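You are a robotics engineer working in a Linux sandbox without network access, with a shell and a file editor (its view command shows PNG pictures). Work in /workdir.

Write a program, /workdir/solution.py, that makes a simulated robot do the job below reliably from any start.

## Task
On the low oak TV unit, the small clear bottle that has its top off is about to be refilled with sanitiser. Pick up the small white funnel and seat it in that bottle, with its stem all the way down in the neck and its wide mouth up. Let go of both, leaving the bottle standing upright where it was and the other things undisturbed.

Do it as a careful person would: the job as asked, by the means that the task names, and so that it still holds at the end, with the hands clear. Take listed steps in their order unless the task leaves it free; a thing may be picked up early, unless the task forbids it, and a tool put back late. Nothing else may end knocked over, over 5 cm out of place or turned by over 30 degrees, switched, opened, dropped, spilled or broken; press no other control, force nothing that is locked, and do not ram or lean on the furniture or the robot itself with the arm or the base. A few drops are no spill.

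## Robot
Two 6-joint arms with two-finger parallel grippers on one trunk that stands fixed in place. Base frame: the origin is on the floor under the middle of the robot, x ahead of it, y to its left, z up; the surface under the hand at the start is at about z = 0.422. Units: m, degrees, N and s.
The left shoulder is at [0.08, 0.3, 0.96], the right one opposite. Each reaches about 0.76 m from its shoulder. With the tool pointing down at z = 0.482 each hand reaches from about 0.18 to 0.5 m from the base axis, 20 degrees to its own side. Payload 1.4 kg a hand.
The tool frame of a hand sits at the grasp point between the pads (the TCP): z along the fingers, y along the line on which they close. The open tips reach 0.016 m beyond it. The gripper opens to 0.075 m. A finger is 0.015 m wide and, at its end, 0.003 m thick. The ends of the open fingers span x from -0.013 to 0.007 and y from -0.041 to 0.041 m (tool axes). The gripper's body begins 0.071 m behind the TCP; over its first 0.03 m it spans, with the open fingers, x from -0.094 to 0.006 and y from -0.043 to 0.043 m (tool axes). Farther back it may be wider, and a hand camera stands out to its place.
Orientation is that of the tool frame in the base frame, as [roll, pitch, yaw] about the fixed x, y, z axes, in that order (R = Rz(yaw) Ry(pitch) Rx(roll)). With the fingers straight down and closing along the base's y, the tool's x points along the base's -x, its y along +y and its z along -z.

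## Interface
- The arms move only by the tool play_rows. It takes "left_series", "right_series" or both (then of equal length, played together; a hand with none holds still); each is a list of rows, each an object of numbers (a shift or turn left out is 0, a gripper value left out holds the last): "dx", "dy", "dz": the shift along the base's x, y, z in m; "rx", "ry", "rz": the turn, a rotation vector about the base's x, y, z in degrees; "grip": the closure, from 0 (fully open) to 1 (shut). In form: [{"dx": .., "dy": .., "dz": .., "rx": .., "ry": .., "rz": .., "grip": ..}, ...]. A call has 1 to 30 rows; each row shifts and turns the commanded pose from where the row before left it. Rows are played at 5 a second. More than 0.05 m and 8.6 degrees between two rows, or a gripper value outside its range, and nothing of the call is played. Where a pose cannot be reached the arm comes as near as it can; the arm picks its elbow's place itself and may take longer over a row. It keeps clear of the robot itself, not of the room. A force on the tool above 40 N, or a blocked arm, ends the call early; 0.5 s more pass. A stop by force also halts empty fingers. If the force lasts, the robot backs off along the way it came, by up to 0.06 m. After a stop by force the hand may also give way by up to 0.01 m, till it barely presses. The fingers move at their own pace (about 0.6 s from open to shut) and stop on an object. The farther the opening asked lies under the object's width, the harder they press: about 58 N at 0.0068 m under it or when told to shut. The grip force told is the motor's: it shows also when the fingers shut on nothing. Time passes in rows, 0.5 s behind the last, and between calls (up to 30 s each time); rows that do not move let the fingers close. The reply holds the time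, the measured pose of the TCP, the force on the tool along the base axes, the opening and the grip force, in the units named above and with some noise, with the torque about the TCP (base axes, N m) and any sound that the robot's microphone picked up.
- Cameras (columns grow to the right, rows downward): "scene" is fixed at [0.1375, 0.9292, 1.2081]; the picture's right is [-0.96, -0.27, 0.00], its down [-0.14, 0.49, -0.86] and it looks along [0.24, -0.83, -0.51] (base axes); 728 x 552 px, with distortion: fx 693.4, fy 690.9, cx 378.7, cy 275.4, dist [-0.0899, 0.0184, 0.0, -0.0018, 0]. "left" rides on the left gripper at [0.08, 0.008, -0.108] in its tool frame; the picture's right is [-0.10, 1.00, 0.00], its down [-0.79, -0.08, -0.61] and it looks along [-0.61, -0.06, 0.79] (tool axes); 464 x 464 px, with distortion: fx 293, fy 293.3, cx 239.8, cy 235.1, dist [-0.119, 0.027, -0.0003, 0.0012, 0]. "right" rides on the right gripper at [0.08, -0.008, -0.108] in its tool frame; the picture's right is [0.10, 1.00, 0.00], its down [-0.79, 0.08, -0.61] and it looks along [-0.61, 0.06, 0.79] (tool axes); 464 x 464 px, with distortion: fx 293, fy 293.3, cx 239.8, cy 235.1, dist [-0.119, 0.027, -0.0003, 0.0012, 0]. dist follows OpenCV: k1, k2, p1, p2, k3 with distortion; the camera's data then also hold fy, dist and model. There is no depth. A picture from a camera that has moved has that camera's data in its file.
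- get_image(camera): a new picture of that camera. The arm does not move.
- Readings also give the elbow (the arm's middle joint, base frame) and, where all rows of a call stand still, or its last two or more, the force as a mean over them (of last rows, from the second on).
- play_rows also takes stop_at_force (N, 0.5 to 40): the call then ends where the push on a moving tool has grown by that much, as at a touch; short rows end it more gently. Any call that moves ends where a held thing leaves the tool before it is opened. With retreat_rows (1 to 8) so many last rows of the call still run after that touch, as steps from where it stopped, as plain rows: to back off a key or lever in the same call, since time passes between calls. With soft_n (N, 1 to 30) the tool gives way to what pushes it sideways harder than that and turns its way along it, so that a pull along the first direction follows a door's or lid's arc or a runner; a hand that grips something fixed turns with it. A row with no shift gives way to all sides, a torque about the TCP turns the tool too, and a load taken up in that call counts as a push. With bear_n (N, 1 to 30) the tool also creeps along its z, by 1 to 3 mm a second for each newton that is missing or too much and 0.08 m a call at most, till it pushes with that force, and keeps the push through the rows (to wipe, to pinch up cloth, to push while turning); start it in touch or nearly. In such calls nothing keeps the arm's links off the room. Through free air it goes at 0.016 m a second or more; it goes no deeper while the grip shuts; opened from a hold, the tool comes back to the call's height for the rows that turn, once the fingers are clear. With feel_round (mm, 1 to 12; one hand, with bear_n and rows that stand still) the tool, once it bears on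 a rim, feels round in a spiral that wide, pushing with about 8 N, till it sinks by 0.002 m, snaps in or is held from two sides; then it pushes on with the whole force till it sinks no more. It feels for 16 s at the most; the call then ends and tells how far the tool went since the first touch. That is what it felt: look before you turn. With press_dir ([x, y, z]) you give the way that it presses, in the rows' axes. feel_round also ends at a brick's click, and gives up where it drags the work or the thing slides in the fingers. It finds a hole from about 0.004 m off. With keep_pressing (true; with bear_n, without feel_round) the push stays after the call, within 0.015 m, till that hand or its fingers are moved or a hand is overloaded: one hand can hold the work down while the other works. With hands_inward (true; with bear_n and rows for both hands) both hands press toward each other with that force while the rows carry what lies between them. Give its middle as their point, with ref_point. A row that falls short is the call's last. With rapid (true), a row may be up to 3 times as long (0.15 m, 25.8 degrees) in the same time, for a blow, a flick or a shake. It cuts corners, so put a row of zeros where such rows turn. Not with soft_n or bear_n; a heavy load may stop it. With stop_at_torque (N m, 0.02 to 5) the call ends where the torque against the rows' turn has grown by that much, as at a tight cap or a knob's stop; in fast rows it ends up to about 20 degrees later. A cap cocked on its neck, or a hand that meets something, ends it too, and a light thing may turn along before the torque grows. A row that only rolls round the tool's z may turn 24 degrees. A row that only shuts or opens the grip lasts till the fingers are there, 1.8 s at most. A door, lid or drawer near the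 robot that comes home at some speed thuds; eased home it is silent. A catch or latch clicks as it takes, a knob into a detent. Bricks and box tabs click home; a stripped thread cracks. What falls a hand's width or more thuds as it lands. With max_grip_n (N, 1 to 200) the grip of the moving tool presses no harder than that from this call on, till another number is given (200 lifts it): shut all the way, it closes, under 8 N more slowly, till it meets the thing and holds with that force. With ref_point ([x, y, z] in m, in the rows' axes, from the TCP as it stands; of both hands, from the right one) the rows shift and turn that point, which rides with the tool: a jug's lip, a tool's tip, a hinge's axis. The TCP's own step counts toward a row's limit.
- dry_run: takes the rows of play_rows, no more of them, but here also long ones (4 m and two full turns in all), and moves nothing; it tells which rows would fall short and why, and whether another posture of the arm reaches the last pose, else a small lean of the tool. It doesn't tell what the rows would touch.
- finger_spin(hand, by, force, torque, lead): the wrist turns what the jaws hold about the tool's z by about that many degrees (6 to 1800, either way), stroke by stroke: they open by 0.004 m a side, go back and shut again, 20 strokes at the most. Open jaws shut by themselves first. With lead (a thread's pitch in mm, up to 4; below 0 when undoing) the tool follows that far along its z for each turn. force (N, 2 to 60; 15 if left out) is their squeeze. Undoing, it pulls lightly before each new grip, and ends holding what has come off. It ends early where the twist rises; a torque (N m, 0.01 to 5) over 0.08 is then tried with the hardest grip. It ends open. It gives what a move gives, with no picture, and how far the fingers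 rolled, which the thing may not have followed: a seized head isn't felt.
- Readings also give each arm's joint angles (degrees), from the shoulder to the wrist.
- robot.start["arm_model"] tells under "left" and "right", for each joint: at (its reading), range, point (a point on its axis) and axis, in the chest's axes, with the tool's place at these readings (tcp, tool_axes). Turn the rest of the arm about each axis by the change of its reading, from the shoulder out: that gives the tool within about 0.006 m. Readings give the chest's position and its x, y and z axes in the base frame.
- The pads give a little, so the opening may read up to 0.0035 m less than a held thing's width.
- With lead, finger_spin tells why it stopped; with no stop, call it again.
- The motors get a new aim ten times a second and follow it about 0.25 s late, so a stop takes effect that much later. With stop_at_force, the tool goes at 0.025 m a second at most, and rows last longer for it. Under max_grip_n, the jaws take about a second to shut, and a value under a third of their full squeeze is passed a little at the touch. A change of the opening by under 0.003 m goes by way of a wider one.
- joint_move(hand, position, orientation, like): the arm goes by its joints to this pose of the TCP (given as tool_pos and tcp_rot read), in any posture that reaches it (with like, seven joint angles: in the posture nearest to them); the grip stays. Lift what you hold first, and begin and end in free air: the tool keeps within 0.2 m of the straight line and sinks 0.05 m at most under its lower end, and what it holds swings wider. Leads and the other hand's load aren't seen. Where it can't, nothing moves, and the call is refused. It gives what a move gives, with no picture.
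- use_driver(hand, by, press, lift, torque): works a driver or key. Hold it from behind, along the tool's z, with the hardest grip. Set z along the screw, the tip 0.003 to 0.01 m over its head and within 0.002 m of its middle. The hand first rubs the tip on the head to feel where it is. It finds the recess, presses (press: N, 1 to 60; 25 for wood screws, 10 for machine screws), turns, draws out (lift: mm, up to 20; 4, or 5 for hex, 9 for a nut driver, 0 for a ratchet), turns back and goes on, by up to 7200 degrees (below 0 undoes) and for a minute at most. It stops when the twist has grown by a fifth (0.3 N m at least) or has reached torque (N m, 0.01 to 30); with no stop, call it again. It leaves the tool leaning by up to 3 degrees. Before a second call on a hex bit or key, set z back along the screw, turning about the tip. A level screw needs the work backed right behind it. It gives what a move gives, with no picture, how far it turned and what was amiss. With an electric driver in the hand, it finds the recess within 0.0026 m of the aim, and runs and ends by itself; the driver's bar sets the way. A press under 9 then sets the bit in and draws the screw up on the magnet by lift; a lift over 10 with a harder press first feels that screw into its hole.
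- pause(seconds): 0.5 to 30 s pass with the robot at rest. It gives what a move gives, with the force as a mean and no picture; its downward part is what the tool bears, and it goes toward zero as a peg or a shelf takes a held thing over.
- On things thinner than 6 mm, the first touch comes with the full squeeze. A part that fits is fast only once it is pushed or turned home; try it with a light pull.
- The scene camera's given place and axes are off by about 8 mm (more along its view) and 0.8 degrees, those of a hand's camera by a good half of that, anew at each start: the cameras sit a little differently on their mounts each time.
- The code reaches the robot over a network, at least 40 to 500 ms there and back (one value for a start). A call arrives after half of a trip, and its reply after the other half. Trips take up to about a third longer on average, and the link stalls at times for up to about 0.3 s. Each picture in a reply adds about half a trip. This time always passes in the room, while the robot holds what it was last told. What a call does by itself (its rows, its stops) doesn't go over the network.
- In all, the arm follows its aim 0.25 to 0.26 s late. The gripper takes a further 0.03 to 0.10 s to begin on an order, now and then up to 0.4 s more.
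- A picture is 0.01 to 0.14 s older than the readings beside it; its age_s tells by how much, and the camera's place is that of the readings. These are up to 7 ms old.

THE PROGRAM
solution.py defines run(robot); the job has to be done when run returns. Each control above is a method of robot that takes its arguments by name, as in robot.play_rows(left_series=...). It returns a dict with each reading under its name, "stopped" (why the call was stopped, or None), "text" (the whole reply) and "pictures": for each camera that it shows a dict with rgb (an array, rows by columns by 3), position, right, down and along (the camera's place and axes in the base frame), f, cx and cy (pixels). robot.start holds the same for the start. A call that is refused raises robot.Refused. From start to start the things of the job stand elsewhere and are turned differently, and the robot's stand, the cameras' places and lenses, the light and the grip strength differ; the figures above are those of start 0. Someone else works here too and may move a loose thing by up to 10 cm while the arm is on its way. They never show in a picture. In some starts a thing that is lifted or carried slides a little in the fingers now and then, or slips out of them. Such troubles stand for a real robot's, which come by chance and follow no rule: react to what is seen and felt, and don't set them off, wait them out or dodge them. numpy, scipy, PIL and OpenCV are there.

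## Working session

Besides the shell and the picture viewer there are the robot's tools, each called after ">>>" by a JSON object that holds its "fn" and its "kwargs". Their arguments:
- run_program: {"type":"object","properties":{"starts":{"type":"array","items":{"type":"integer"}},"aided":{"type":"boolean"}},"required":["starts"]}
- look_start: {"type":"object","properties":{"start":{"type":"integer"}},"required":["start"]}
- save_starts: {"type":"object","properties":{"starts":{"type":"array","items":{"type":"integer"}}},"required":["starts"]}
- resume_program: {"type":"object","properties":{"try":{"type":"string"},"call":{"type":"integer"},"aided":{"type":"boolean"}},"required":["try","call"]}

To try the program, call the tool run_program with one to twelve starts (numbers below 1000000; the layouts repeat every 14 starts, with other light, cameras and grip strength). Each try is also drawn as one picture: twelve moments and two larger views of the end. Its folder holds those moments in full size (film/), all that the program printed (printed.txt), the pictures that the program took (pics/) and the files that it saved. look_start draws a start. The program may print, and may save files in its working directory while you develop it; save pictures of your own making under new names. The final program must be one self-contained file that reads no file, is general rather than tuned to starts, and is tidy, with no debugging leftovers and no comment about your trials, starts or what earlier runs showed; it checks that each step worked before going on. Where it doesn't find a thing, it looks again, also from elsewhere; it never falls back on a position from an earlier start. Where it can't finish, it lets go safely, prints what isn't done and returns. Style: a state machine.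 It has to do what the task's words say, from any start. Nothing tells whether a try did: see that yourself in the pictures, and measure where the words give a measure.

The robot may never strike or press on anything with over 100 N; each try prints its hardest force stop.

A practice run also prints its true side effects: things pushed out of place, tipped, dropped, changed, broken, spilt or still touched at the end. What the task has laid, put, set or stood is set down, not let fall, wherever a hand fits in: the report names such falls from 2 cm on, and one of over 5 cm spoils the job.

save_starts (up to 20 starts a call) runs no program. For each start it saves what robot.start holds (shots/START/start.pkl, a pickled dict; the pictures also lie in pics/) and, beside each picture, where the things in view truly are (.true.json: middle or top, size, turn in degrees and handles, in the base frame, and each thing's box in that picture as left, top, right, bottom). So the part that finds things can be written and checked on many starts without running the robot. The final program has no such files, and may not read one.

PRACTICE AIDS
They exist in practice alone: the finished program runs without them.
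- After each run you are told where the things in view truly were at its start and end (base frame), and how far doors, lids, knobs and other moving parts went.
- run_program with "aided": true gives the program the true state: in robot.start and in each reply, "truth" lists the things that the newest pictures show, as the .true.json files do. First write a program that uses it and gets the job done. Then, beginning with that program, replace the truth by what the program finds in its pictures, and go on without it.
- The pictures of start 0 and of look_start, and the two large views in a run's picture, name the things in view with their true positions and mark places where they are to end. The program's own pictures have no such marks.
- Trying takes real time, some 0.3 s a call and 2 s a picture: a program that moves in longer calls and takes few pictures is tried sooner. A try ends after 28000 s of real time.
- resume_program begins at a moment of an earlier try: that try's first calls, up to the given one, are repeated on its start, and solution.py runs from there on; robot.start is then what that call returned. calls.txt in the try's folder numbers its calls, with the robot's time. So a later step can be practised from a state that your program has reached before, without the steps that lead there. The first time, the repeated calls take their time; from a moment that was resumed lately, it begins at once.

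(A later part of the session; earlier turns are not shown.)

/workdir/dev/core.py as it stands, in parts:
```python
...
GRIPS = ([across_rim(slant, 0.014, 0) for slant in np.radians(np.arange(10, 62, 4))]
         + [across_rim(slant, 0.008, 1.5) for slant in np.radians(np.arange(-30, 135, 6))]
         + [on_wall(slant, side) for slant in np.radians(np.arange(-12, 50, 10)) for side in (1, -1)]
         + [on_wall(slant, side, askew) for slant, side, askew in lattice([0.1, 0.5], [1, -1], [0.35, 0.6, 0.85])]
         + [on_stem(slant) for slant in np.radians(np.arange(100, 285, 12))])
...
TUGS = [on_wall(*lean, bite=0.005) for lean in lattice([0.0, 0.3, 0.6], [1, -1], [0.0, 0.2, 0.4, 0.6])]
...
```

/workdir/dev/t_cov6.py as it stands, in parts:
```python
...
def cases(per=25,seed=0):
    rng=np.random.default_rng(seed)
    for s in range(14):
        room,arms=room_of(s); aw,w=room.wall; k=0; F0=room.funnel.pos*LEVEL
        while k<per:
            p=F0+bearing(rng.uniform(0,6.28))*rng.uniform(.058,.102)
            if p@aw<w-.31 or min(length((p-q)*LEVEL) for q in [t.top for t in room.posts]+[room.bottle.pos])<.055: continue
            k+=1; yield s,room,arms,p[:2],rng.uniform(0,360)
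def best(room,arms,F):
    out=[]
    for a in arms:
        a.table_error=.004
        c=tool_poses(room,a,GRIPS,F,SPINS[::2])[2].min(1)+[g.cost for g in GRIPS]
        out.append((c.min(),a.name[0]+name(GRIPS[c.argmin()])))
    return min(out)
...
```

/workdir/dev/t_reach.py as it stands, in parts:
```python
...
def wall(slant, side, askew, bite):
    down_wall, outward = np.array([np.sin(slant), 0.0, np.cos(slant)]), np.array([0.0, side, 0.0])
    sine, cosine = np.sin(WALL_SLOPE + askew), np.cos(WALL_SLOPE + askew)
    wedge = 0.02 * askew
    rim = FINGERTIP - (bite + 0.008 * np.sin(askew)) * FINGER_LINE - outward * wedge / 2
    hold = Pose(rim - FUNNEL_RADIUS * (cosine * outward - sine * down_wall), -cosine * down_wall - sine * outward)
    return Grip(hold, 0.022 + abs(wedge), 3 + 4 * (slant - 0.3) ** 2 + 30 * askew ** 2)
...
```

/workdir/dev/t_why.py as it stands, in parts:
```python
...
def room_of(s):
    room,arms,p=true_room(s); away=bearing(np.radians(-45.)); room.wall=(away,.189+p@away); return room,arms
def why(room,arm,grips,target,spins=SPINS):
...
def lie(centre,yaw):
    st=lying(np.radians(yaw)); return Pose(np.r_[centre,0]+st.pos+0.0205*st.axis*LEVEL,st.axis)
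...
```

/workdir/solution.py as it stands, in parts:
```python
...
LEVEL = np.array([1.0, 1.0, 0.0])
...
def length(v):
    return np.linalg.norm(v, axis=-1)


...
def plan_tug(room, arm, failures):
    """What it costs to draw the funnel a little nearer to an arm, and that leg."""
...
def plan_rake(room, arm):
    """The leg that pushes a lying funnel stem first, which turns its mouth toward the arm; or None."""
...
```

View /workdir/runs/057_start2033/film.png

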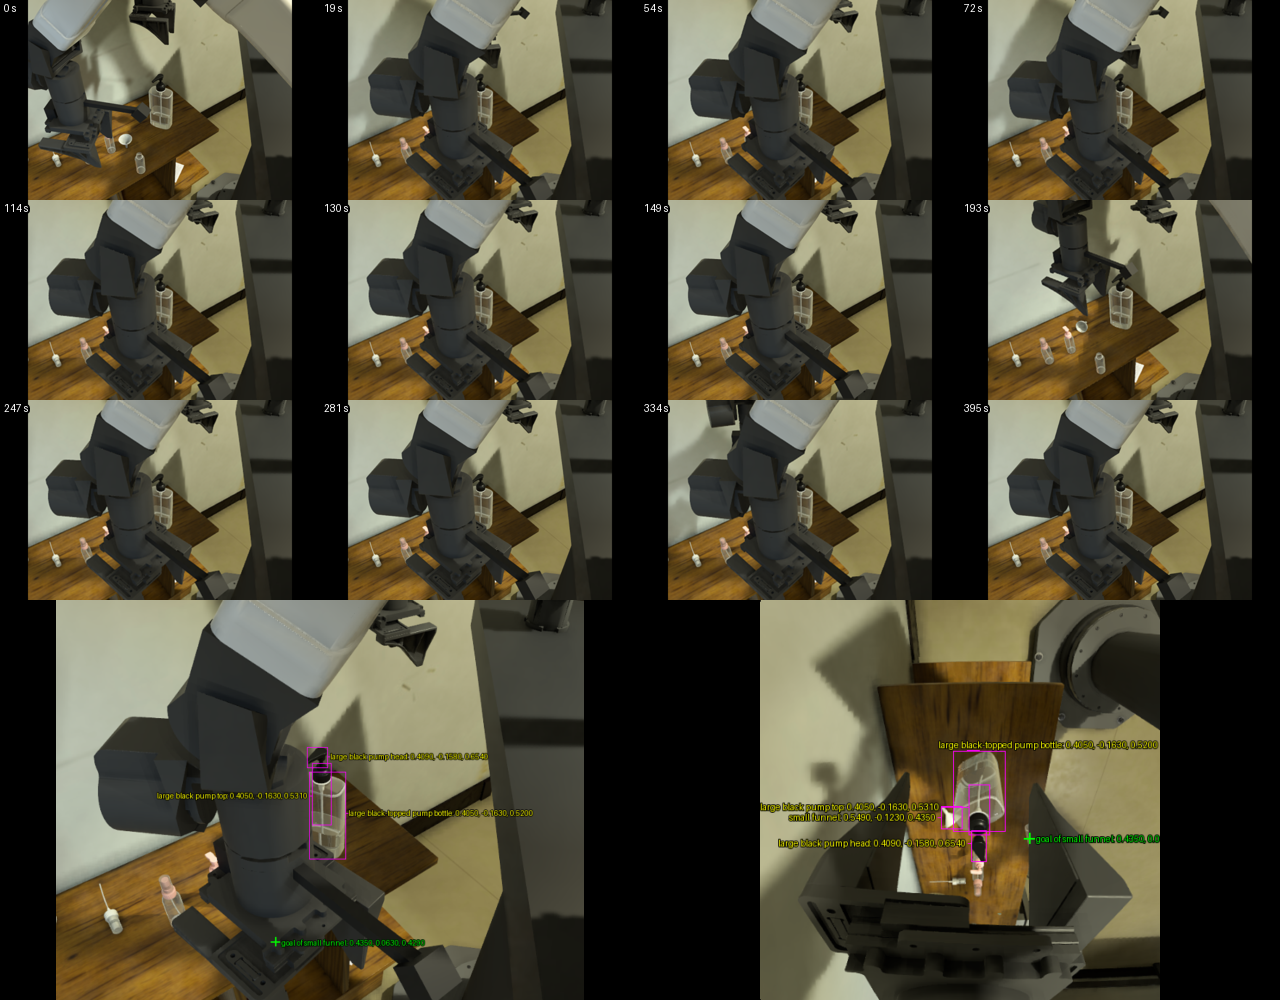

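```bash
cd /workdir; grep "^==\|plan\|rake\|room\|cost" runs/057_start2033/trace.txt | cut -c1-260 | tail -32; cd dev; cat > t_tmp.py <<'E'
from t_why import *
room,arms=room_of(3)
print([ (p.top.round(3),p[1:]) for p in room.posts], room.wall)
for a in arms:
    why(room,a,GRIPS,lie([.549,-.123],90)); print()
    why(room,a,TUGS,lie([.549,-.123],90)); print()
E
python3 t_tmp.py; cat ../src/e_room.py
```

```text
  room F [546.5 -102.3 444.2]<yaw 90 tilt 67> B [430.4 59.9 513.0][0.0 0.0] ['[616.5 56.1 546.0]', '[555.6 -1.9 546.0]', '[401.1 -165.4 622.0]', '[401.1 -165.4 672.0]', '[646.5 82.3 546.0]'] (-43, np.float64(0.598))  TF[549, -123, 435] t67 TB[435, 63] t0
== choose call 27 t=83 right [282.8 -301.2 801.0] gap 74.9 held None
  rake choice [515.5 -130.0 467.4] gap -43 cost 13.0 stroke [-10.4 -59.1 0.0]
  plan None
== survey call 27 t=83 right [282.8 -301.2 801.0] gap 74.9 held None
  room F [556.1 -101.6 444.2]<yaw 90 tilt 67> B [438.1 63.5 513.0][0.0 0.0] ['[628.8 61.8 546.0]', '[566.8 1.7 546.0]', '[404.9 -164.5 622.0]', '[404.9 -164.5 672.0]', '[659.3 90.9 546.0]'] (-43, np.float64(0.608))  TF[549, -123, 435] t67 TB[435, 63] t0
== choose call 44 t=149 right [280.5 -299.3 801.1] gap 74.9 held None
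  rake choice [525.0 -129.1 467.4] gap -45 cost 13.1 stroke [-10.4 -59.1 0.0]
  plan None
== survey call 44 t=149 right [280.5 -299.3 801.1] gap 74.9 held None
  room F [560.4 -108.7 444.2]<yaw 93 tilt 67> B [444.1 58.5 513.0][0.0 0.0] ['[639.4 56.6 546.0]', '[573.3 -4.7 546.0]', '[409.0 -163.4 622.0]', '[409.0 -163.4 672.0]'] (-44, np.float64(0.608))  TF[549, -123, 435] t67 TB[435, 63] t0
== choose call 61 t=215 right [281.2 -300.6 801.6] gap 74.9 held None
  rake choice [528.9 -135.6 467.5] gap -43 cost 14.1 stroke [-6.3 -59.7 0.0]
  plan None
== survey call 61 t=215 right [281.2 -300.6 801.6] gap 74.9 held None
  room F [557.7 -101.5 444.2]<yaw 90 tilt 67> B [439.0 60.6 513.0][0.0 0.0] ['[630.0 61.1 546.0]', '[567.4 1.0 546.0]', '[406.9 -161.9 622.0]', '[406.9 -161.9 672.0]'] (-43, np.float64(0.608))  TF[549, -123, 435] t67 TB[435, 63] t0
== choose call 78 t=281 right [281.0 -299.3 800.4] gap 74.9 held None
  rake choice [526.5 -129.0 467.4] gap -45 cost 13.1 stroke [-10.4 -59.1 0.0]
  plan None
== survey call 78 t=281 right [281.0 -299.3 800.4] gap 74.9 held None
  room F [553.8 -103.4 444.2]<yaw 90 tilt 67> B [436.6 60.5 513.0][0.0 0.0] ['[628.9 59.3 546.0]', '[563.8 -0.9 546.0]', '[403.3 -166.0 622.0]', '[403.3 -166.0 672.0]'] (-44, np.float64(0.598))  TF[549, -123, 435] t67 TB[435, 63] t0
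== choose call 95 t=347 right [282.4 -300.0 802.3] gap 74.9 held None
  cost total 72.6 rest 14.4
  plan ('right', 'D', '[-1.4 19.9 20.4]', '[-6.8 73.2 -67.8]', 6, '[420.1 -21.5 444.2]<yaw 120 tilt 67>')
== approach call 95 t=347 right [282.4 -300.0 802.3] gap 74.9 held None
== reach call 98 t=385 right [494.8 -86.1 533.0] gap 74.9 held None
  rake choice [523.9 -118.9 467.4] gap -48 cost 13.6 stroke [-6.3 -59.7 0.0]
  plan None
== choose call 98 t=385 right [494.8 -86.1 533.0] gap 74.9 held None
  rake choice [523.9 -118.9 467.4] gap -48 cost 13.6 stroke [-6.3 -59.7 0.0]
  plan None
== give_up call 98 t=385 right [494.8 -86.1 533.0] gap 74.9 held None
[(array([ 0.4, -0.2,  0.6]), (0.045,)), (array([ 0.4, -0.2,  0.7]), (0.035,)), (array([ 0.6, -0. ,  0.5]), (0.018,)), (array([0.6, 0.1, 0.5]), (0.018,))] (array([ 0.7, -0.7,  0. ]), np.float64(0.590636651713959))
l D6- 120 tot 44.5 {'spare': 28.8, 'lim': 13.2, 'gapb': 2.5} [-42. 127.   0.   0.   4. -10.]
l D6- 124 tot 46.2 {'spare': 31.4, 'lim': 11.8, 'gapb': 3.0} [-41. 125.   0.   5.   3. -13.]
l D29- 116 tot 46.2 {'spare': 29.5, 'lim': 13.7, 'gapb': 3.0} [-42. 127.   0.  -3.  10. -26.]
l D29- 120 tot 47.0 {'spare': 31.8, 'lim': 12.2, 'gapb': 3.0} [-42. 126.   0.   2.   9. -29.]
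l D29- 124 tot 47.5 {'spare': 35.2, 'lim': 10.7, 'gapb': 1.5} [-41. 124.   0.   6.   9. -32.]
l D6- 128 tot 48.5 {'spare': 35.1, 'lim': 10.4, 'gapb': 3.0} [-41. 124.   0.   9.   2. -15.]

l D0- 120 tot 36.2 {'spare': 22.6, 'lim': 13.6} [-39. 127.   0.  -1.  -8.  -3.]
l D17- 116 tot 36.4 {'spare': 22.4, 'lim': 14.0} [-38. 128.   0.  -4.  -5. -21.]
l D34- 116 tot 37.2 {'spare': 23.5, 'lim': 13.7} [-40. 127.   0.  -3.   4. -36.]
l D34- 112 tot 37.3 {'spare': 22.1, 'lim': 15.2} [-40. 129.   0.  -8.   5. -34.]
l D0- 124 tot 37.4 {'spare': 25.1, 'lim': 12.3} [-39. 126.   0.   3.  -8.  -6.]
l D17- 120 tot 37.4 {'spare': 24.7, 'lim': 12.7} [-38. 126.   0.   0.  -5. -23.]

r D29- 116 tot 10.1 {'lim': 1.4, 'gap': 5.6, 'gapb': 3.0} [ 34. 115.  26.   6. -48.  29.]
r D29- 112 tot 10.9 {'table': 3.1, 'lim': 2.8, 'gap': 2.0, 'gapb': 3.0} [ 35. 116.  26.   2. -52.  30.]
r C-92+ 160 tot 11.5 {'lim': 4.5, 'gap': 3.1, 'gapb': 3.9} [  7. 118.  26.  12.  20. 105.]
r D29- 120 tot 12.3 {'lim': 0.7, 'gap': 8.6, 'gapb': 3.0} [ 33. 114.  25.  10. -45.  28.]
r D6- 120 tot 12.4 {'lim': 4.2, 'gap': 5.7, 'gapb': 2.5} [ 34. 118.  17.  22. -49.  53.]
r D29- 124 tot 12.8 {'lim': 0.6, 'gap': 10.7, 'gapb': 1.5} [ 32. 114.  23.  14. -43.  26.]

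r D34+ 140 tot 9.0 {'lim': 6.0, 'gapb': 3.0} [  37.  119.   22.   19.  -31. -104.]
r D17- 116 tot 9.2 {'gap': 6.2, 'gapb': 3.0} [ 35. 112.  32.   5. -49.  41.]
r D34+ 144 tot 9.2 {'lim': 3.5, 'gap': 2.7, 'gapb': 3.0} [  36.  117.   25.   21.  -29. -106.]
r D17+ 144 tot 10.1 {'spare': 0.1, 'lim': 7.0, 'gapb': 3.0} [  36.  121.   14.   33.  -32. -114.]
r D34- 112 tot 11.8 {'table': 0.2, 'gap': 8.7, 'gapb': 3.0} [ 35. 112.  37. -11. -49.  24.]
r D34+ 136 tot 12.4 {'lim': 9.4, 'gapb': 3.0} [  38.  123.   18.   18.  -34. -102.]



# ---------------------------------------------------------------- the room

Sighting = namedtuple("Sighting", "kind score pose first_pos pink")
Post = namedtuple("Post", "top radius")  # an upright cylinder that is to be kept clear of

STANCES = [STANDING, UPSIDE_DOWN] + [lying(angle) for angle in np.arange(24) * np.pi / 12]
PINK = 0.033  # a bottle whose top is pinker than this has its cap on


def sightings(view):
    found = {"funnel": scan(view, FUNNEL, STANCES), "bottle": scan(view, BOTTLE, [BOTTLE_STANDING]),
             "pump": scan_pump(view)}
    return [Sighting(kind, score, pose, pose.pos, cap_pinkness(view, pose))
            for kind in found for score, pose in found[kind][:5]]


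def turned_with(view, pos, turns):
    """Where a place that the view shows lies at its height, if the camera is truly turned so."""
    rays = (pos - view.pos) @ np.swapaxes(turns, -1, -2)
    return view.pos + rays * (pos - view.pos)[..., 2:] / rays[..., 2:]


def alike(a, b):
    return a.kind == b.kind and a.pose.axis @ b.pose.axis > 0.85


def register(views):
    """Turn each view till what it shows falls on what the others show, since no camera is quite true."""
    vectors = lattice(*[np.radians(np.arange(-7, 7.1, 0.7))] * 3)
    turns = turn(vectors)
    seen = [sightings(view) for view in views]
    fixes = [np.eye(3)] * len(views)
    for spread in (0.04, 0.025, 0.016, 0.016):
        for i, view in enumerate(views):
            scores = -60 * dot(vectors, vectors) * length(view.pos - np.r_[np.mean(TABLE_AREA, axis=0), TABLE_Z]) ** 2
            for s in seen[i]:
                places = turned_with(view, s.first_pos, turns)
                for others in seen[:i] + seen[i + 1:]:
                    votes = [(o.score - 0.5) * np.exp(-(length(places - o.pose.pos) / spread) ** 2)
                             for o in others if alike(s, o)]
                    scores += (s.score - 0.5) * np.max(votes + [0 * scores], axis=0)
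            fixes[i] = turns[scores.argmax()]
            seen[i] = [s._replace(pose=Pose(turned_with(view, s.first_pos, fixes[i]), s.pose.axis)) for s in seen[i]]
    for view, fix in zip(views, fixes):
        view.axes = fix @ view.axes
    return sum(seen, [])


class Room:
    """What stands on the table, put together from several pictures and the obstacles seen before."""

    def __init__(self, views, known_posts=()):
        groups = self._group(register(views))
        drift = np.median([s.pose.pos - s.first_pos for group in groups for s in group] or [0 * UP], axis=0)
        for view in views:
            view.pos = view.pos - drift
        self.wall = find_wall(views)
        self.funnel, self.bottle, self.posts = None, None, []
        taken = []

        def is_new(pos):
            return all(length((pos - other) * LEVEL) > 0.028 for other in taken)

        for group in groups:
            kind, axis = group[0].kind, unit(np.sum([s.pose.axis for s in group], axis=0))
            pos = np.mean([s.pose.pos for s in group], axis=0) - drift
            if not is_new(pos):
                continue
            taken.append(pos)
            if kind == "pump":
                self.posts += [Post(at_height(pos, TABLE_Z + 0.2), 0.045), Post(at_height(pos, TABLE_Z + 0.25), 0.035)]
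            elif kind == "funnel":
                self.funnel = self.funnel or Pose(at_height(pos, group[0].pose.pos[2]), axis)
            elif not self.bottle and np.median([s.pink for s in group if s.pink is not None] or [1]) < PINK:
                self.bottle = Pose(pos, UP)
            else:
                self.posts.append(Post(pos + UP * 0.033, 0.018))
        self.posts += [post for post in known_posts if is_new(post.top)]

    @staticmethod
    def _group(seen):
        """Sightings of one thing from different sides, the surest things first."""
        groups = []
        for s in sorted(seen, key=lambda s: -s.score):
            for group in groups:
                if alike(s, group[0]) and length(s.pose.pos - group[0].pose.pos) < 0.022:
                    group.append(s)
                    break
            else:
                groups.append([s])
        sure = [group for group in groups if len(group) > 1 and group[0].score > 0.62]
        return sorted(sure, key=lambda group: -sum(s.score - 0.5 for s in group))

    def shift(self, by):
        by = by * LEVEL
        self.posts = [Post(top + by, radius) for top, radius in self.posts]
        self.bottle = self.bottle and Pose(self.bottle.pos + by, self.bottle.axis)
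        self.wall = self.wall and (self.wall[0], self.wall[1] + self.wall[0] @ by)

    def clearance(self, centres, radii, spare_bottle=True):
        """The least gap between each set of balls and the wall and the things."""
        gaps = [self.wall[1] - centres @ self.wall[0] if self.wall else np.ones(centres.shape[:-1])]
        for top, radius in self.posts + ([Post(self.bottle.pos, 0.016)] if spare_bottle and self.bottle else []):
            beside, above = length((centres - top) * LEVEL) - radius, centres[..., 2] - top[2]
            gaps.append(np.hypot(np.maximum(beside, 0), np.maximum(above, 0)))
        return (np.min(gaps, axis=0) - radii).min(axis=-1)
```

```bash
cd /workdir; cat dev/t_cov6.py; cat dev/t_opts.py | head -30; cat dev/moves.sh
```

```text
from t_why import *
import pickle
def cases(per=25,seed=0):
    rng=np.random.default_rng(seed)
    for s in range(14):
        room,arms=room_of(s); aw,w=room.wall; k=0; F0=room.funnel.pos*LEVEL
        while k<per:
            p=F0+bearing(rng.uniform(0,6.28))*rng.uniform(.058,.102)
            if p@aw<w-.31 or min(length((p-q)*LEVEL) for q in [t.top for t in room.posts]+[room.bottle.pos])<.055: continue
            k+=1; yield s,room,arms,p[:2],rng.uniform(0,360)
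def best(room,arms,F):
    out=[]
    for a in arms:
        a.table_error=.004
        c=tool_poses(room,a,GRIPS,F,SPINS[::2])[2].min(1)+[g.cost for g in GRIPS]
        out.append((c.min(),a.name[0]+name(GRIPS[c.argmin()])))
    return min(out)
if __name__=='__main__':
    for s,c,yaw in((10,[.536,-.022],85),(9,[.634,.186],-90)):
        room,arms=room_of(s); print(best(room,arms,lie(c,yaw)))
    res=[]
    for s,room,arms,p,yaw in cases():
        b=best(room,arms,lie(p,yaw)); res.append((s,p,yaw,b))
        if not np.isfinite(b[0]):
            print(s,(p*1000).round(),round(yaw),'near %.0f'%(1000*min(length((np.r_[p,0]-q)*LEVEL) for q in [t.top for t in room.posts]+[room.bottle.pos])),'reach %.0f'%(1000*min(length(p-a.base[:2]) for a in arms)))
    from collections import Counter
    print(len(res),Counter(r[3][1][1] if np.isfinite(r[3][0]) else '-' for r in res))
    pickle.dump(res,open('/tmp/cov6.pkl','wb'))
from replay import *
def true_room(s):
    d,T=load(s); room=Room.__new__(Room); c=lambda n:np.array(T[n]['centre'])
    room.funnel=Pose(at_height(c(FN),STANDING.pos[2]),UP); room.bottle=Pose(at_height(c(BN),.513),UP)
    p=c('large black-topped pump bottle'); room.posts=[Post(at_height(p,TABLE_Z+.2),.045),Post(at_height(p,TABLE_Z+.25),.035)]
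    room.posts+=[Post(at_height(p+o,.546),.018) for o in([.156,.162,0],[.218,.22,0])]
    r=Fake(); r.start=d; return room,[Arm(r,'left'),Arm(r,'right')],p
def name(g): return ('A' if g.opening>.06 else 'C' if g.opening<.02 else 'B' if g.opening<.023 else 'DEFG'[np.searchsorted([.03,.035,.04],g.opening)])+'%d'%round(np.degrees(np.arctan2(-g.hold.axis[0],-g.hold.axis[2])))+('' if g.opening>.03 else '+-'[int(g.hold.axis[1]>0)])+("'" if g.cost==1.5 else '')
if __name__=='__main__':
    for s,wall in((13,None),(11,None),(2,None)):
        room,arms,p=true_room(s); away=bearing(np.radians(-45.)); 
        room.wall=(away,float(sys.argv[1])+p@away); a=arms[1]; print('layout',s,'wall',room.wall[1],'bottle to wall',room.wall[1]-room.bottle.pos@away)
        pos,rots,costs=tool_poses(room,a,GRIPS,seated_in(room.bottle)); out=[]
        for g in range(len(GRIPS)):
            if not np.isfinite(costs[g].min()): continue
            k=costs[g].argmin(); q,sp=a.solve(pos[g,k],rots[g,k]); gap=room.clearance(*a.balls(q[None],GRIPS[g].opening),False)[0]
            ok=np.isfinite(costs[g]); best=np.degrees(a.solve(pos[g,ok],rots[g,ok])[0][:,2]).max()
            out.append((costs[g,k]+GRIPS[g].cost,name(GRIPS[g]),np.degrees(q).round(),'spare %.0f gap %.0f'%(sp*1000,gap*1000),'max elbow %.0f'%best))
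        for o in sorted(out,key=lambda o:o[0])[:9]: print(' %.1f'%o[0],*o[1:])
#!/bin/bash
# first funnel truth and first toppled/moved truth for each try
for d in /workdir/runs/$1_start*; do grep -o "TF\[[^]]*\] t[0-9]*" $d/trace.txt | uniq | head -2 | tr '\n' ' '; echo $(basename $d); done
```

```bash
cd /workdir; cat src/d_arm.py
```

```text
# ---------------------------------------------------------------- the arms

CLOSING_FORCE, HOLDING_FORCE = 6, 12
ROW_TIME = 0.2
BEND_PER_METRE = 3.5  # radians; keeps a stretched arm from whipping its elbow

# One finger in the tool frame, in mm, with y counted outward from its pad.
FINGER_EDGES = (
    [(-4.2, 0, 15), (-9.7, 0, 9), (-16.9, 0, 0), (-23, 0, -9), (-29.2, 0, -19), (-35.2, 0, -28)],
    [(7, 4.5, 13), (7, 6, 5), (7, 7.5, -5), (7, 10.7, -15), (7, 15, -25), (7, 19.1, -35)],
)
FINGER_HULL = np.array([(7, 0, 16), (-5, 0, 16), (7, 4, 15), (7, 0, -62), (7, 28, -62), (-55, 0, -62)]) / 1000
FINGER_FRAME = np.vstack([FINGER_HULL[:3] * 1000] + [along_lines(chain, 4)[0] for chain in (
    [(7, 0, -62), (7, 0, 16), (-5, 0, 16), (-35, 0, -28), (-60, 0, -50), (-94, 0, -60), (-94, 20, -60),
     (-40, 35, -62), (7, 35, -62), (7, 17, -30), (7, 4, 15)],
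    [(-40, 35, -62), (-20, 12, -20)])]) / 1000
# Balls (x, y, z, radius) round the gripper's body, its shaft, and the camera on its stalk.
HAND_BALLS = np.array(
    [(x, y, -86, 17) for x in (-8, -43, -80) for y in (-30, 0, 30)]
    + [(-43, 0, z, 31) for z in (-120, -150, -180)]
    + [(x, 0, -126, 9) for x in (0, 20, 40, 60)] + [(86, 0, -116, 24)]) / 1000
CHEST = np.array([(-0.15, -0.26, 0.79), (0.15, 0.26, 1.2)])  # corners of a box round the robot's upper body
WAIST = 0.11  # radius of the column under it


def both_fingers(points, gap):
    moved = points + np.multiply.outer(gap, [[0, 0.5, 0]])
    return np.stack([moved, moved * [1, -1, 1]], -3)


class Stopped(Exception):
    """A move was refused or ended early by the robot."""


class Arm:
    """One arm: its kinematics, and moves that allow for the friction in its joints.

    Joint angles here are: bearing, upper arm from the vertical, elbow's bend, wrist's bend,
    wrist's side bend and roll. Tool axes are the true ones, which differ from those read by `skew`.
    """

    LAG = np.radians([0.17, 0.8, 0.33, 0.45, 0.3, 0.35])  # a joint stops this far short of its aim
    MOST_LEAD = np.radians([0.5, 2.0, 1.5, 1.5, 1.0, 1.0])  # and is never aimed farther ahead than this
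    RESERVE = np.radians([4.5, 1.2, 4.5, 4.5, 4.5, 4.5])  # plans keep this far from each joint's limits
    NIMBLENESS = np.array([0.0, 0.0, 0.15, 1.0, 1.0, 0.0])  # how much each is used for the smallest moves

    def __init__(self, robot, name):
        self.robot, self.name = robot, name
        model = robot.start["arm_model"][name]
        moving = [0, 1, 3, 4, 5, 6]
        chest = np.array(robot.start["chest position"])
        points, tcp = np.array(model["point"])[moving] + chest, np.array(model["tcp"]) + chest
        tool = Rotation.from_matrix(np.array(model["tool_axes"]).T).as_matrix()
        wrist = points[5] + tool[:, 2] * ((points[4] - points[5]) @ tool[:, 2])
        self.base = at_height(points[0], points[1, 2])
        self.links = length(np.diff([self.base, *points[1:4], wrist], axis=0))
        self.wrist = (wrist - tcp) @ tool
        self.skew = np.eye(3)
        at = self.solve(tcp, tool)[0]
        signs = np.sign(dot(self.chain(at)[3], np.array(model["axis"])[moving]))
        spans = np.radians(np.array(model["range"]) - np.array(model["at"])[:, None])[moving]
        self.limits = np.sort(at[:, None] + signs[:, None] * spans).T
        self.mount = None  # how far the camera sits from its given place, in the tool frame
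        self.finger_views = []
        self.table_error = 0.0  # how much too high its readings put the table
        self.read(robot.start)
        self.aim, self.aim_known = self.joints, False
        view = View(robot.start["pictures"][name])
        self.camera_pos, self.camera_axes = (view.pos - self.pos) @ self.read_rot, self.read_rot.T @ view.axes

    def read(self, reply):
        self.pos = np.array(reply[self.name + "_tool_pos"], float)
        self.read_rot = Rotation.from_euler("xyz", reply[self.name + "_tcp_rot"], degrees=True).as_matrix()
        self.gap = reply[self.name + "_finger_gap"]
        self.motors = list(reply[self.name + "_joint angles"])

    @property
    def rot(self):
        return self.read_rot @ self.skew

    @property
    def joints(self):
        return self.solve(self.pos, self.rot)[0]

    @property
    def spare(self):
        return self.solve(self.pos, self.rot)[1]

    def to_tool(self, pose):
        return Pose((pose.pos - self.pos) @ self.rot, pose.axis @ self.rot)

    def from_tool(self, pose):
        return Pose(self.pos + self.rot @ pose.pos, self.rot @ pose.axis)

    def solve(self, pos, rot):
        """Joint angles for tool poses, and the reach that is left at each."""
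        rot = rot @ self.skew.T
        wrist = pos + rot @ self.wrist - self.base
        around = np.arctan2(wrist[..., 1], wrist[..., 0])
        ahead, side = bearing(around), bearing(around + np.pi / 2)
        z = rot[..., 2]
        pitch = np.arctan2(dot(z, ahead), z[..., 2]) % (2 * np.pi)
        side_bend = np.arcsin(np.clip(dot(z, side), -1, 1))
        level_y = unit(side - z * dot(z, side)[..., None])
        roll = np.arctan2(dot(np.cross(level_y, rot[..., 1]), z), dot(level_y, rot[..., 1]))
        offset, upper, fore, last = self.links
        out = dot(wrist, ahead) - offset - last * np.sin(pitch)
        rise = wrist[..., 2] - last * np.cos(pitch)
        span = np.hypot(out, rise)
        elbow = np.arccos(np.clip((span ** 2 - upper ** 2 - fore ** 2) / (2 * upper * fore), -1, 1))
        shoulder = np.arctan2(out, rise) - np.arctan2(fore * np.sin(elbow), upper + fore * np.cos(elbow))
        joints = np.stack([around, shoulder, elbow, pitch - shoulder - elbow, side_bend, roll], -1)
        return joints, upper + fore - span

    def chain(self, joints):
        """Tool position and axes as they would be read, then the joints' places and axes."""
        around, shoulder, elbow, bend, side_bend, roll = np.moveaxis(joints, -1, 0)[..., None]
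        ahead, side = bearing(around[..., 0]), bearing(around[..., 0] + np.pi / 2)
        places = [self.base + 0 * ahead]
        for link, pitch in zip(self.links, (np.pi / 2, shoulder, shoulder + elbow, shoulder + elbow + bend)):
            way = ahead * np.sin(pitch) + UP * np.cos(pitch)
            places.append(places[-1] + link * way)
        z = way * np.cos(side_bend) + side * np.sin(side_bend)
        level_y = side * np.cos(side_bend) - way * np.sin(side_bend)
        y = level_y * np.cos(roll) + np.cross(z, level_y) * np.sin(roll)
        rot = np.stack([np.cross(y, z), y, z], -1)
        axes = [UP + 0 * ahead, side, side, side, np.cross(way, side), z]
        return places[-1] - rot @ self.wrist, rot, np.stack(places + places[-1:], -2), np.stack(axes, -2)

    def trunk_gap(self, joints):
        """How far the forearm, the wrist, the gripper's body and the camera stay from the robot's trunk."""
        pos, rot, places, _ = self.chain(joints)
        elbow, bend = places[..., 2, :], places[..., 3, :]
        parts = np.stack([(elbow + bend) / 2, bend] + [pos + rot @ ball[:3] for ball in HAND_BALLS[[7, -1]]], -2)
        gaps = np.minimum(length(parts - np.clip(parts, *CHEST)), length(parts * LEVEL) - WAIST)
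        return np.min(gaps - [0.045, 0.062, 0.045, 0.036], axis=-1)

    def can_take(self, joints, spare, with_reserve=False):
        least, margins = (0.004, self.RESERVE) if with_reserve else (-0.002, self.RESERVE / 4)
        toward_chest = joints[..., 1] / 2 - joints[..., 0] * np.sign(self.base[1])
        in_range = np.all((joints > self.limits[0] + margins) & (joints < self.limits[1] - margins), -1)
        clear = (toward_chest < np.radians(104) - margins[0]) & (self.trunk_gap(joints) > 0.015 * with_reserve)
        return (spare > least) & in_range & clear

    def levers(self, joints, point):
        """How a point in the tool frame moves for each radian of each joint, and how the tool turns."""
        pos, rot, places, axes = self.chain(joints)
        return np.cross(axes, pos + rot @ self.skew @ point - places), axes

    def balls(self, joints, gap, held=None):
        """Centres and radii of balls that cover the fingers, the hand, a held funnel and the forearm."""
        pos, rot, places, axes = self.chain(joints)
        fingers = both_fingers(FINGER_FRAME, gap + np.zeros(len(pos))).reshape(len(pos), -1, 3)
        solid = np.vstack([HAND_BALLS] + ([np.r_[held.pos - 0.018 * held.axis, 0.03]] if held else []))
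        hand = [pos[:, None] + part @ np.swapaxes(rot @ self.skew, 1, 2) for part in (fingers, solid[:, :3])]
        elbow, bend, wrist = (places[:, k] for k in (2, 3, 4))
        motor = wrist - 0.058 * axes[:, 4]
        links = [motor, (motor + bend) / 2] + [bend + (elbow - bend) * share for share in (0, 0.2, 0.4, 0.6)]
        radii = np.r_[np.zeros(fingers.shape[1]), solid[:, 3], np.full(len(links), 0.045)]
        return np.concatenate(hand + [np.stack(links, 1)], 1), radii

    def line(self, pos, rot, start=None):
        """Joint angles along a straight move, and whether the arm can make it."""
        start_pos, start_rot = start or (self.pos, self.rot)
        shares = np.linspace(0, 1, 9)[:, None]
        rots = turn(shares * Rotation.from_matrix(rot @ start_rot.T).as_rotvec()) @ start_rot
        joints, spare = self.solve(start_pos + shares * (pos - start_pos), rots)
        return joints, self.can_take(joints, spare)[1:].all()

    def play(self, rows, **options):
        for first in range(0, len(rows), 30):
            try:
                reply = self.robot.play_rows(**{self.name + "_series": rows[first:first + 30]}, **options)
            except self.robot.Refused as refusal:
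                self.aim, self.aim_known = self.joints, False
                raise Stopped(str(refusal)) from refusal
            self.read(reply)
            if reply["stopped"] or "out of reach" in reply["text"]:
                self.aim, self.aim_known = self.joints, False
                raise Stopped(reply["stopped"] or "out of reach")

    def settle_aim(self):
        """Command the pose that the hand has, in free air; only then is it known exactly what the motors aim at."""
        joints, angles = self.joints, Rotation.from_matrix(self.read_rot).as_euler("xyz", degrees=True)
        try:
            self.read(self.robot.joint_move(hand=self.name, position=self.pos.tolist(),
                                            orientation=angles.tolist(), like=self.motors))
        except self.robot.Refused:
            return
        self.aim, self.aim_known = joints, True

    def follow(self, path, speed, creeping=False):
        """Move along a path of joint angles, aiming each joint ahead by what it will lag.

        When creeping, each joint is instead aimed on from its last aim, so that one that has stuck comes loose.
        """
        path = np.vstack([self.joints, path])
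        pos, rot = self.chain(path)[:2]
        turned = Rotation.from_matrix(rot[1:] @ np.swapaxes(rot[:-1], -1, -2)).magnitude()
        bent = np.abs(np.diff(path[:, 1:4], axis=0)).max(axis=1)
        spans = [length(np.diff(pos, axis=0)) / speed, turned / np.radians(25), bent / (BEND_PER_METRE * speed)]
        times = np.r_[0, np.cumsum(np.max(spans, axis=0))]
        moments = np.linspace(0, times[-1], 2 + int(times[-1] / ROW_TIME))
        steps = np.column_stack([np.interp(moments, times, angles) for angles in path.T])
        aims, lead = [self.aim], self.aim - self.joints
        kept = np.clip(lead, -self.MOST_LEAD, self.MOST_LEAD)
        least, most = (np.minimum(kept, 0), np.maximum(kept, 0)) if creeping else (-self.LAG, self.LAG)
        for before, after in zip(steps, steps[1:]):
            lead = np.clip(lead + 6 * (after - before), least, most)
            aims.append(np.clip(after + lead, self.limits[0] + 0.003, self.limits[1] - 0.003))
        pos, rot = self.chain(np.array(aims))[:2]
        turns = Rotation.from_matrix(rot[1:] @ np.swapaxes(rot[:-1], -1, -2)).as_rotvec(degrees=True)
        rows = [dict(zip(("dx", "dy", "dz", "rx", "ry", "rz"), row))
                for row in np.hstack([np.diff(pos, axis=0), turns]).tolist()]
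        self.aim = aims[-1]
        try:
            self.play(rows + [{"dx": 0.0}] * 2)
        except Stopped as stop:
            come = steps[:length(steps - self.joints).argmin()]
            if str(stop) == "out of reach" and len(come) > 1:  # go back a little, or the next move may be barred too
                self.follow(come[:-7:-1], speed / 2)
            raise
        trace("follow", move=self.chain(path[-1])[0] - self.chain(path[0])[0], miss=self.pos - self.chain(path[-1])[0], jm=np.degrees(self.joints - path[-1]) / 1000, lag=np.degrees(self.aim - self.joints) / 1000)

    def move(self, pos, rot, speed=0.04):
        path, possible = self.line(pos, rot)
        if possible:
            self.follow(path, speed)
        return possible

    def shift(self, by, point=np.zeros(3), speed=0.04):
        """Move a point of the tool frame straight. Near full stretch the tool tilts a little to spare the elbow."""
        path = [self.joints]
        for _ in range(12):
            levers, axes = self.levers(path[-1], point)
            shares = np.linalg.solve(np.eye(6) + 10 * axes @ axes.T, levers)
            path.append(path[-1] + shares @ np.linalg.solve(levers.T @ shares, by / 12))
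        possible = self.can_take(path[-1], 0)
        if possible:
            self.follow(path, speed)
        return possible

    def creep(self, point, by, ways, drop=0.0):
        """Move such a point slightly along two ways, and lower it along its arc round the shoulder."""
        levers = self.levers(self.joints, point)[0]
        shares = self.NIMBLENESS[:, None] * (levers @ ways)
        change = shares @ np.linalg.solve(ways.T @ levers.T @ shares + 4e-4 * np.eye(2), by @ ways)
        change[1] = -drop / levers[1, 2]
        self.follow(self.joints + change, 0.03, creeping=True)

    def trim(self, point, target, ways, tolerance):
        """Creep till such a point is at the target, along two ways."""
        for _ in range(6):
            miss = target - self.pos - self.rot @ point
            if length(miss @ ways) < tolerance:
                break
            self.creep(point, 0.8 * miss, ways)

    def bears_down(self):
        """Whether the shoulder is aimed farther down than its friction explains."""
        return (self.aim - self.joints)[1] > 1.3 * self.LAG[1]

    def set_fingers(self, gap):
        self.play([{"grip": 1 - gap / OPEN_GAP}] + [{"dx": 0.0}] * 3, max_grip_n=CLOSING_FORCE)

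    def shut(self):
        self.set_fingers(0.0)
        self.play([{"dx": 0.0}] * 3)
        self.play([{"grip": 1.0}] + [{"dx": 0.0}] * 3, max_grip_n=HOLDING_FORCE)

    def holds_something(self):
        self.play([{"grip": 1.0}] + [{"dx": 0.0}] * 5)
        return self.gap > 0.0006

    def look(self):
        """A picture from this hand, with the camera put where it truly is and the hand blanked."""
        view = View(self.robot.get_image(camera=self.name)["pictures"][self.name])
        self.read_rot = view.axes @ self.camera_axes.T
        self.pos = view.pos - self.read_rot @ self.camera_pos
        view.pos, view.axes = self.camera_pos, self.camera_axes
        if self.gap > 0.06 and len(self.finger_views) < 4:
            self.finger_views.append(finger_scores(view, self.gap))
            scores = np.sum(self.finger_views, axis=0)
            self.mount = MOUNT_SHIFTS[scores > scores.max() - 0.01 * len(self.finger_views)].mean(axis=0)
        view.pos = view.pos + self.mount
        for finger in both_fingers(FINGER_HULL, self.gap):
            view.blank(finger)
        view.blank(lattice([0.007, -0.06], [-0.075, 0.075], [-0.062, -0.1]))
        view.pos, view.axes = self.pos + self.rot @ view.pos, self.rot @ view.axes
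        return view

    def level(self, view, seen, true=UP):
        """Correct the tool's axes and the view by a seen direction whose true one is known."""
        fix = turn(turn_onto(seen, true)) if degrees_between(seen, true) < 10 else np.eye(3)
        self.skew = self.read_rot.T @ fix @ self.rot
        view.pos, view.axes = self.pos + fix @ (view.pos - self.pos), fix @ view.axes
        return lambda pose: Pose(self.pos + fix @ (pose.pos - self.pos), fix @ pose.axis)


MOUNT_SHIFTS = lattice(np.arange(-10, 10.1, 1), np.arange(-8, 8.1, 0.5), np.arange(-13, 13.1, 1)) / 1000


def finger_scores(view, gap):
    """How well the fingers' edges fit a picture, given in the tool frame, for each shift of the camera."""
    brightness = view.rgb.mean(axis=2)
    scores = 0
    for edge, outward in zip(FINGER_EDGES, (-1, 1)):
        for points, side in zip(both_fingers(along_lines(edge, 2)[0] / 1000, gap), (1, -1)):
            pixels = view.project(points - MOUNT_SHIFTS[:, None])
            across = unit(view.project(points + [0, 0.001 * side * outward, 0]) - view.project(points))
            inner, outer = sample(view.rgb, pixels - across), sample(view.rgb, pixels + across)
            dark = (sample(brightness, pixels - 4 * across) < 90) & (sample(view.wood, pixels - 4 * across) < 0.5)
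            contrast = length(outer - inner)
            scores += (dark * contrast / (contrast + 25)).mean(axis=1) / 4
    return scores - 0.01 * dot(MOUNT_SHIFTS, MOUNT_SHIFTS) / 0.006 ** 2
```

```bash
cd /workdir/dev; cat > t_cov7.py <<'E'
from t_cov6 import *
res=[]
for s,room,arms,p,yaw in cases(30,1):
    F=lie(p,yaw); room.funnel=F
    b=best(room,arms,F); how='grip'
    if not np.isfinite(b[0]):
        t=min(plan_tug(room,a,[])[0] for a in arms)
        how='tug' if np.isfinite(t) else 'rake' if plan_rake(room,min(arms,key=lambda a:length(F.pos-a.base))) else 'none'
        posts=room.posts; room.posts=posts[2:]; nb=best(room,arms,F)[0]; room.posts=posts
        print(how,s,(p*1000).round(),round(yaw),'near %.0f'%(1000*min(length((np.r_[p,0]-q)*LEVEL) for q in [t.top for t in room.posts]+[room.bottle.pos])),'pump %.0f'%(1000*length((np.r_[p,0]-posts[0].top)*LEVEL)),'reach %.0f'%(1000*min(length(p-a.base[:2]) for a in arms)),'wall %.0f'%(1000*(room.wall[1]-np.r_[p,0]@room.wall[0])),'nopump %.0f'%nb,flush=True)
    res.append(how)
from collections import Counter
print(Counter(res))
E
nohup python3 t_cov7.py > /tmp/cov7.txt 2>&1 &
cd ..; cmp solution.py dev/old/final_v5.py && echo same
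```

```text
same
```

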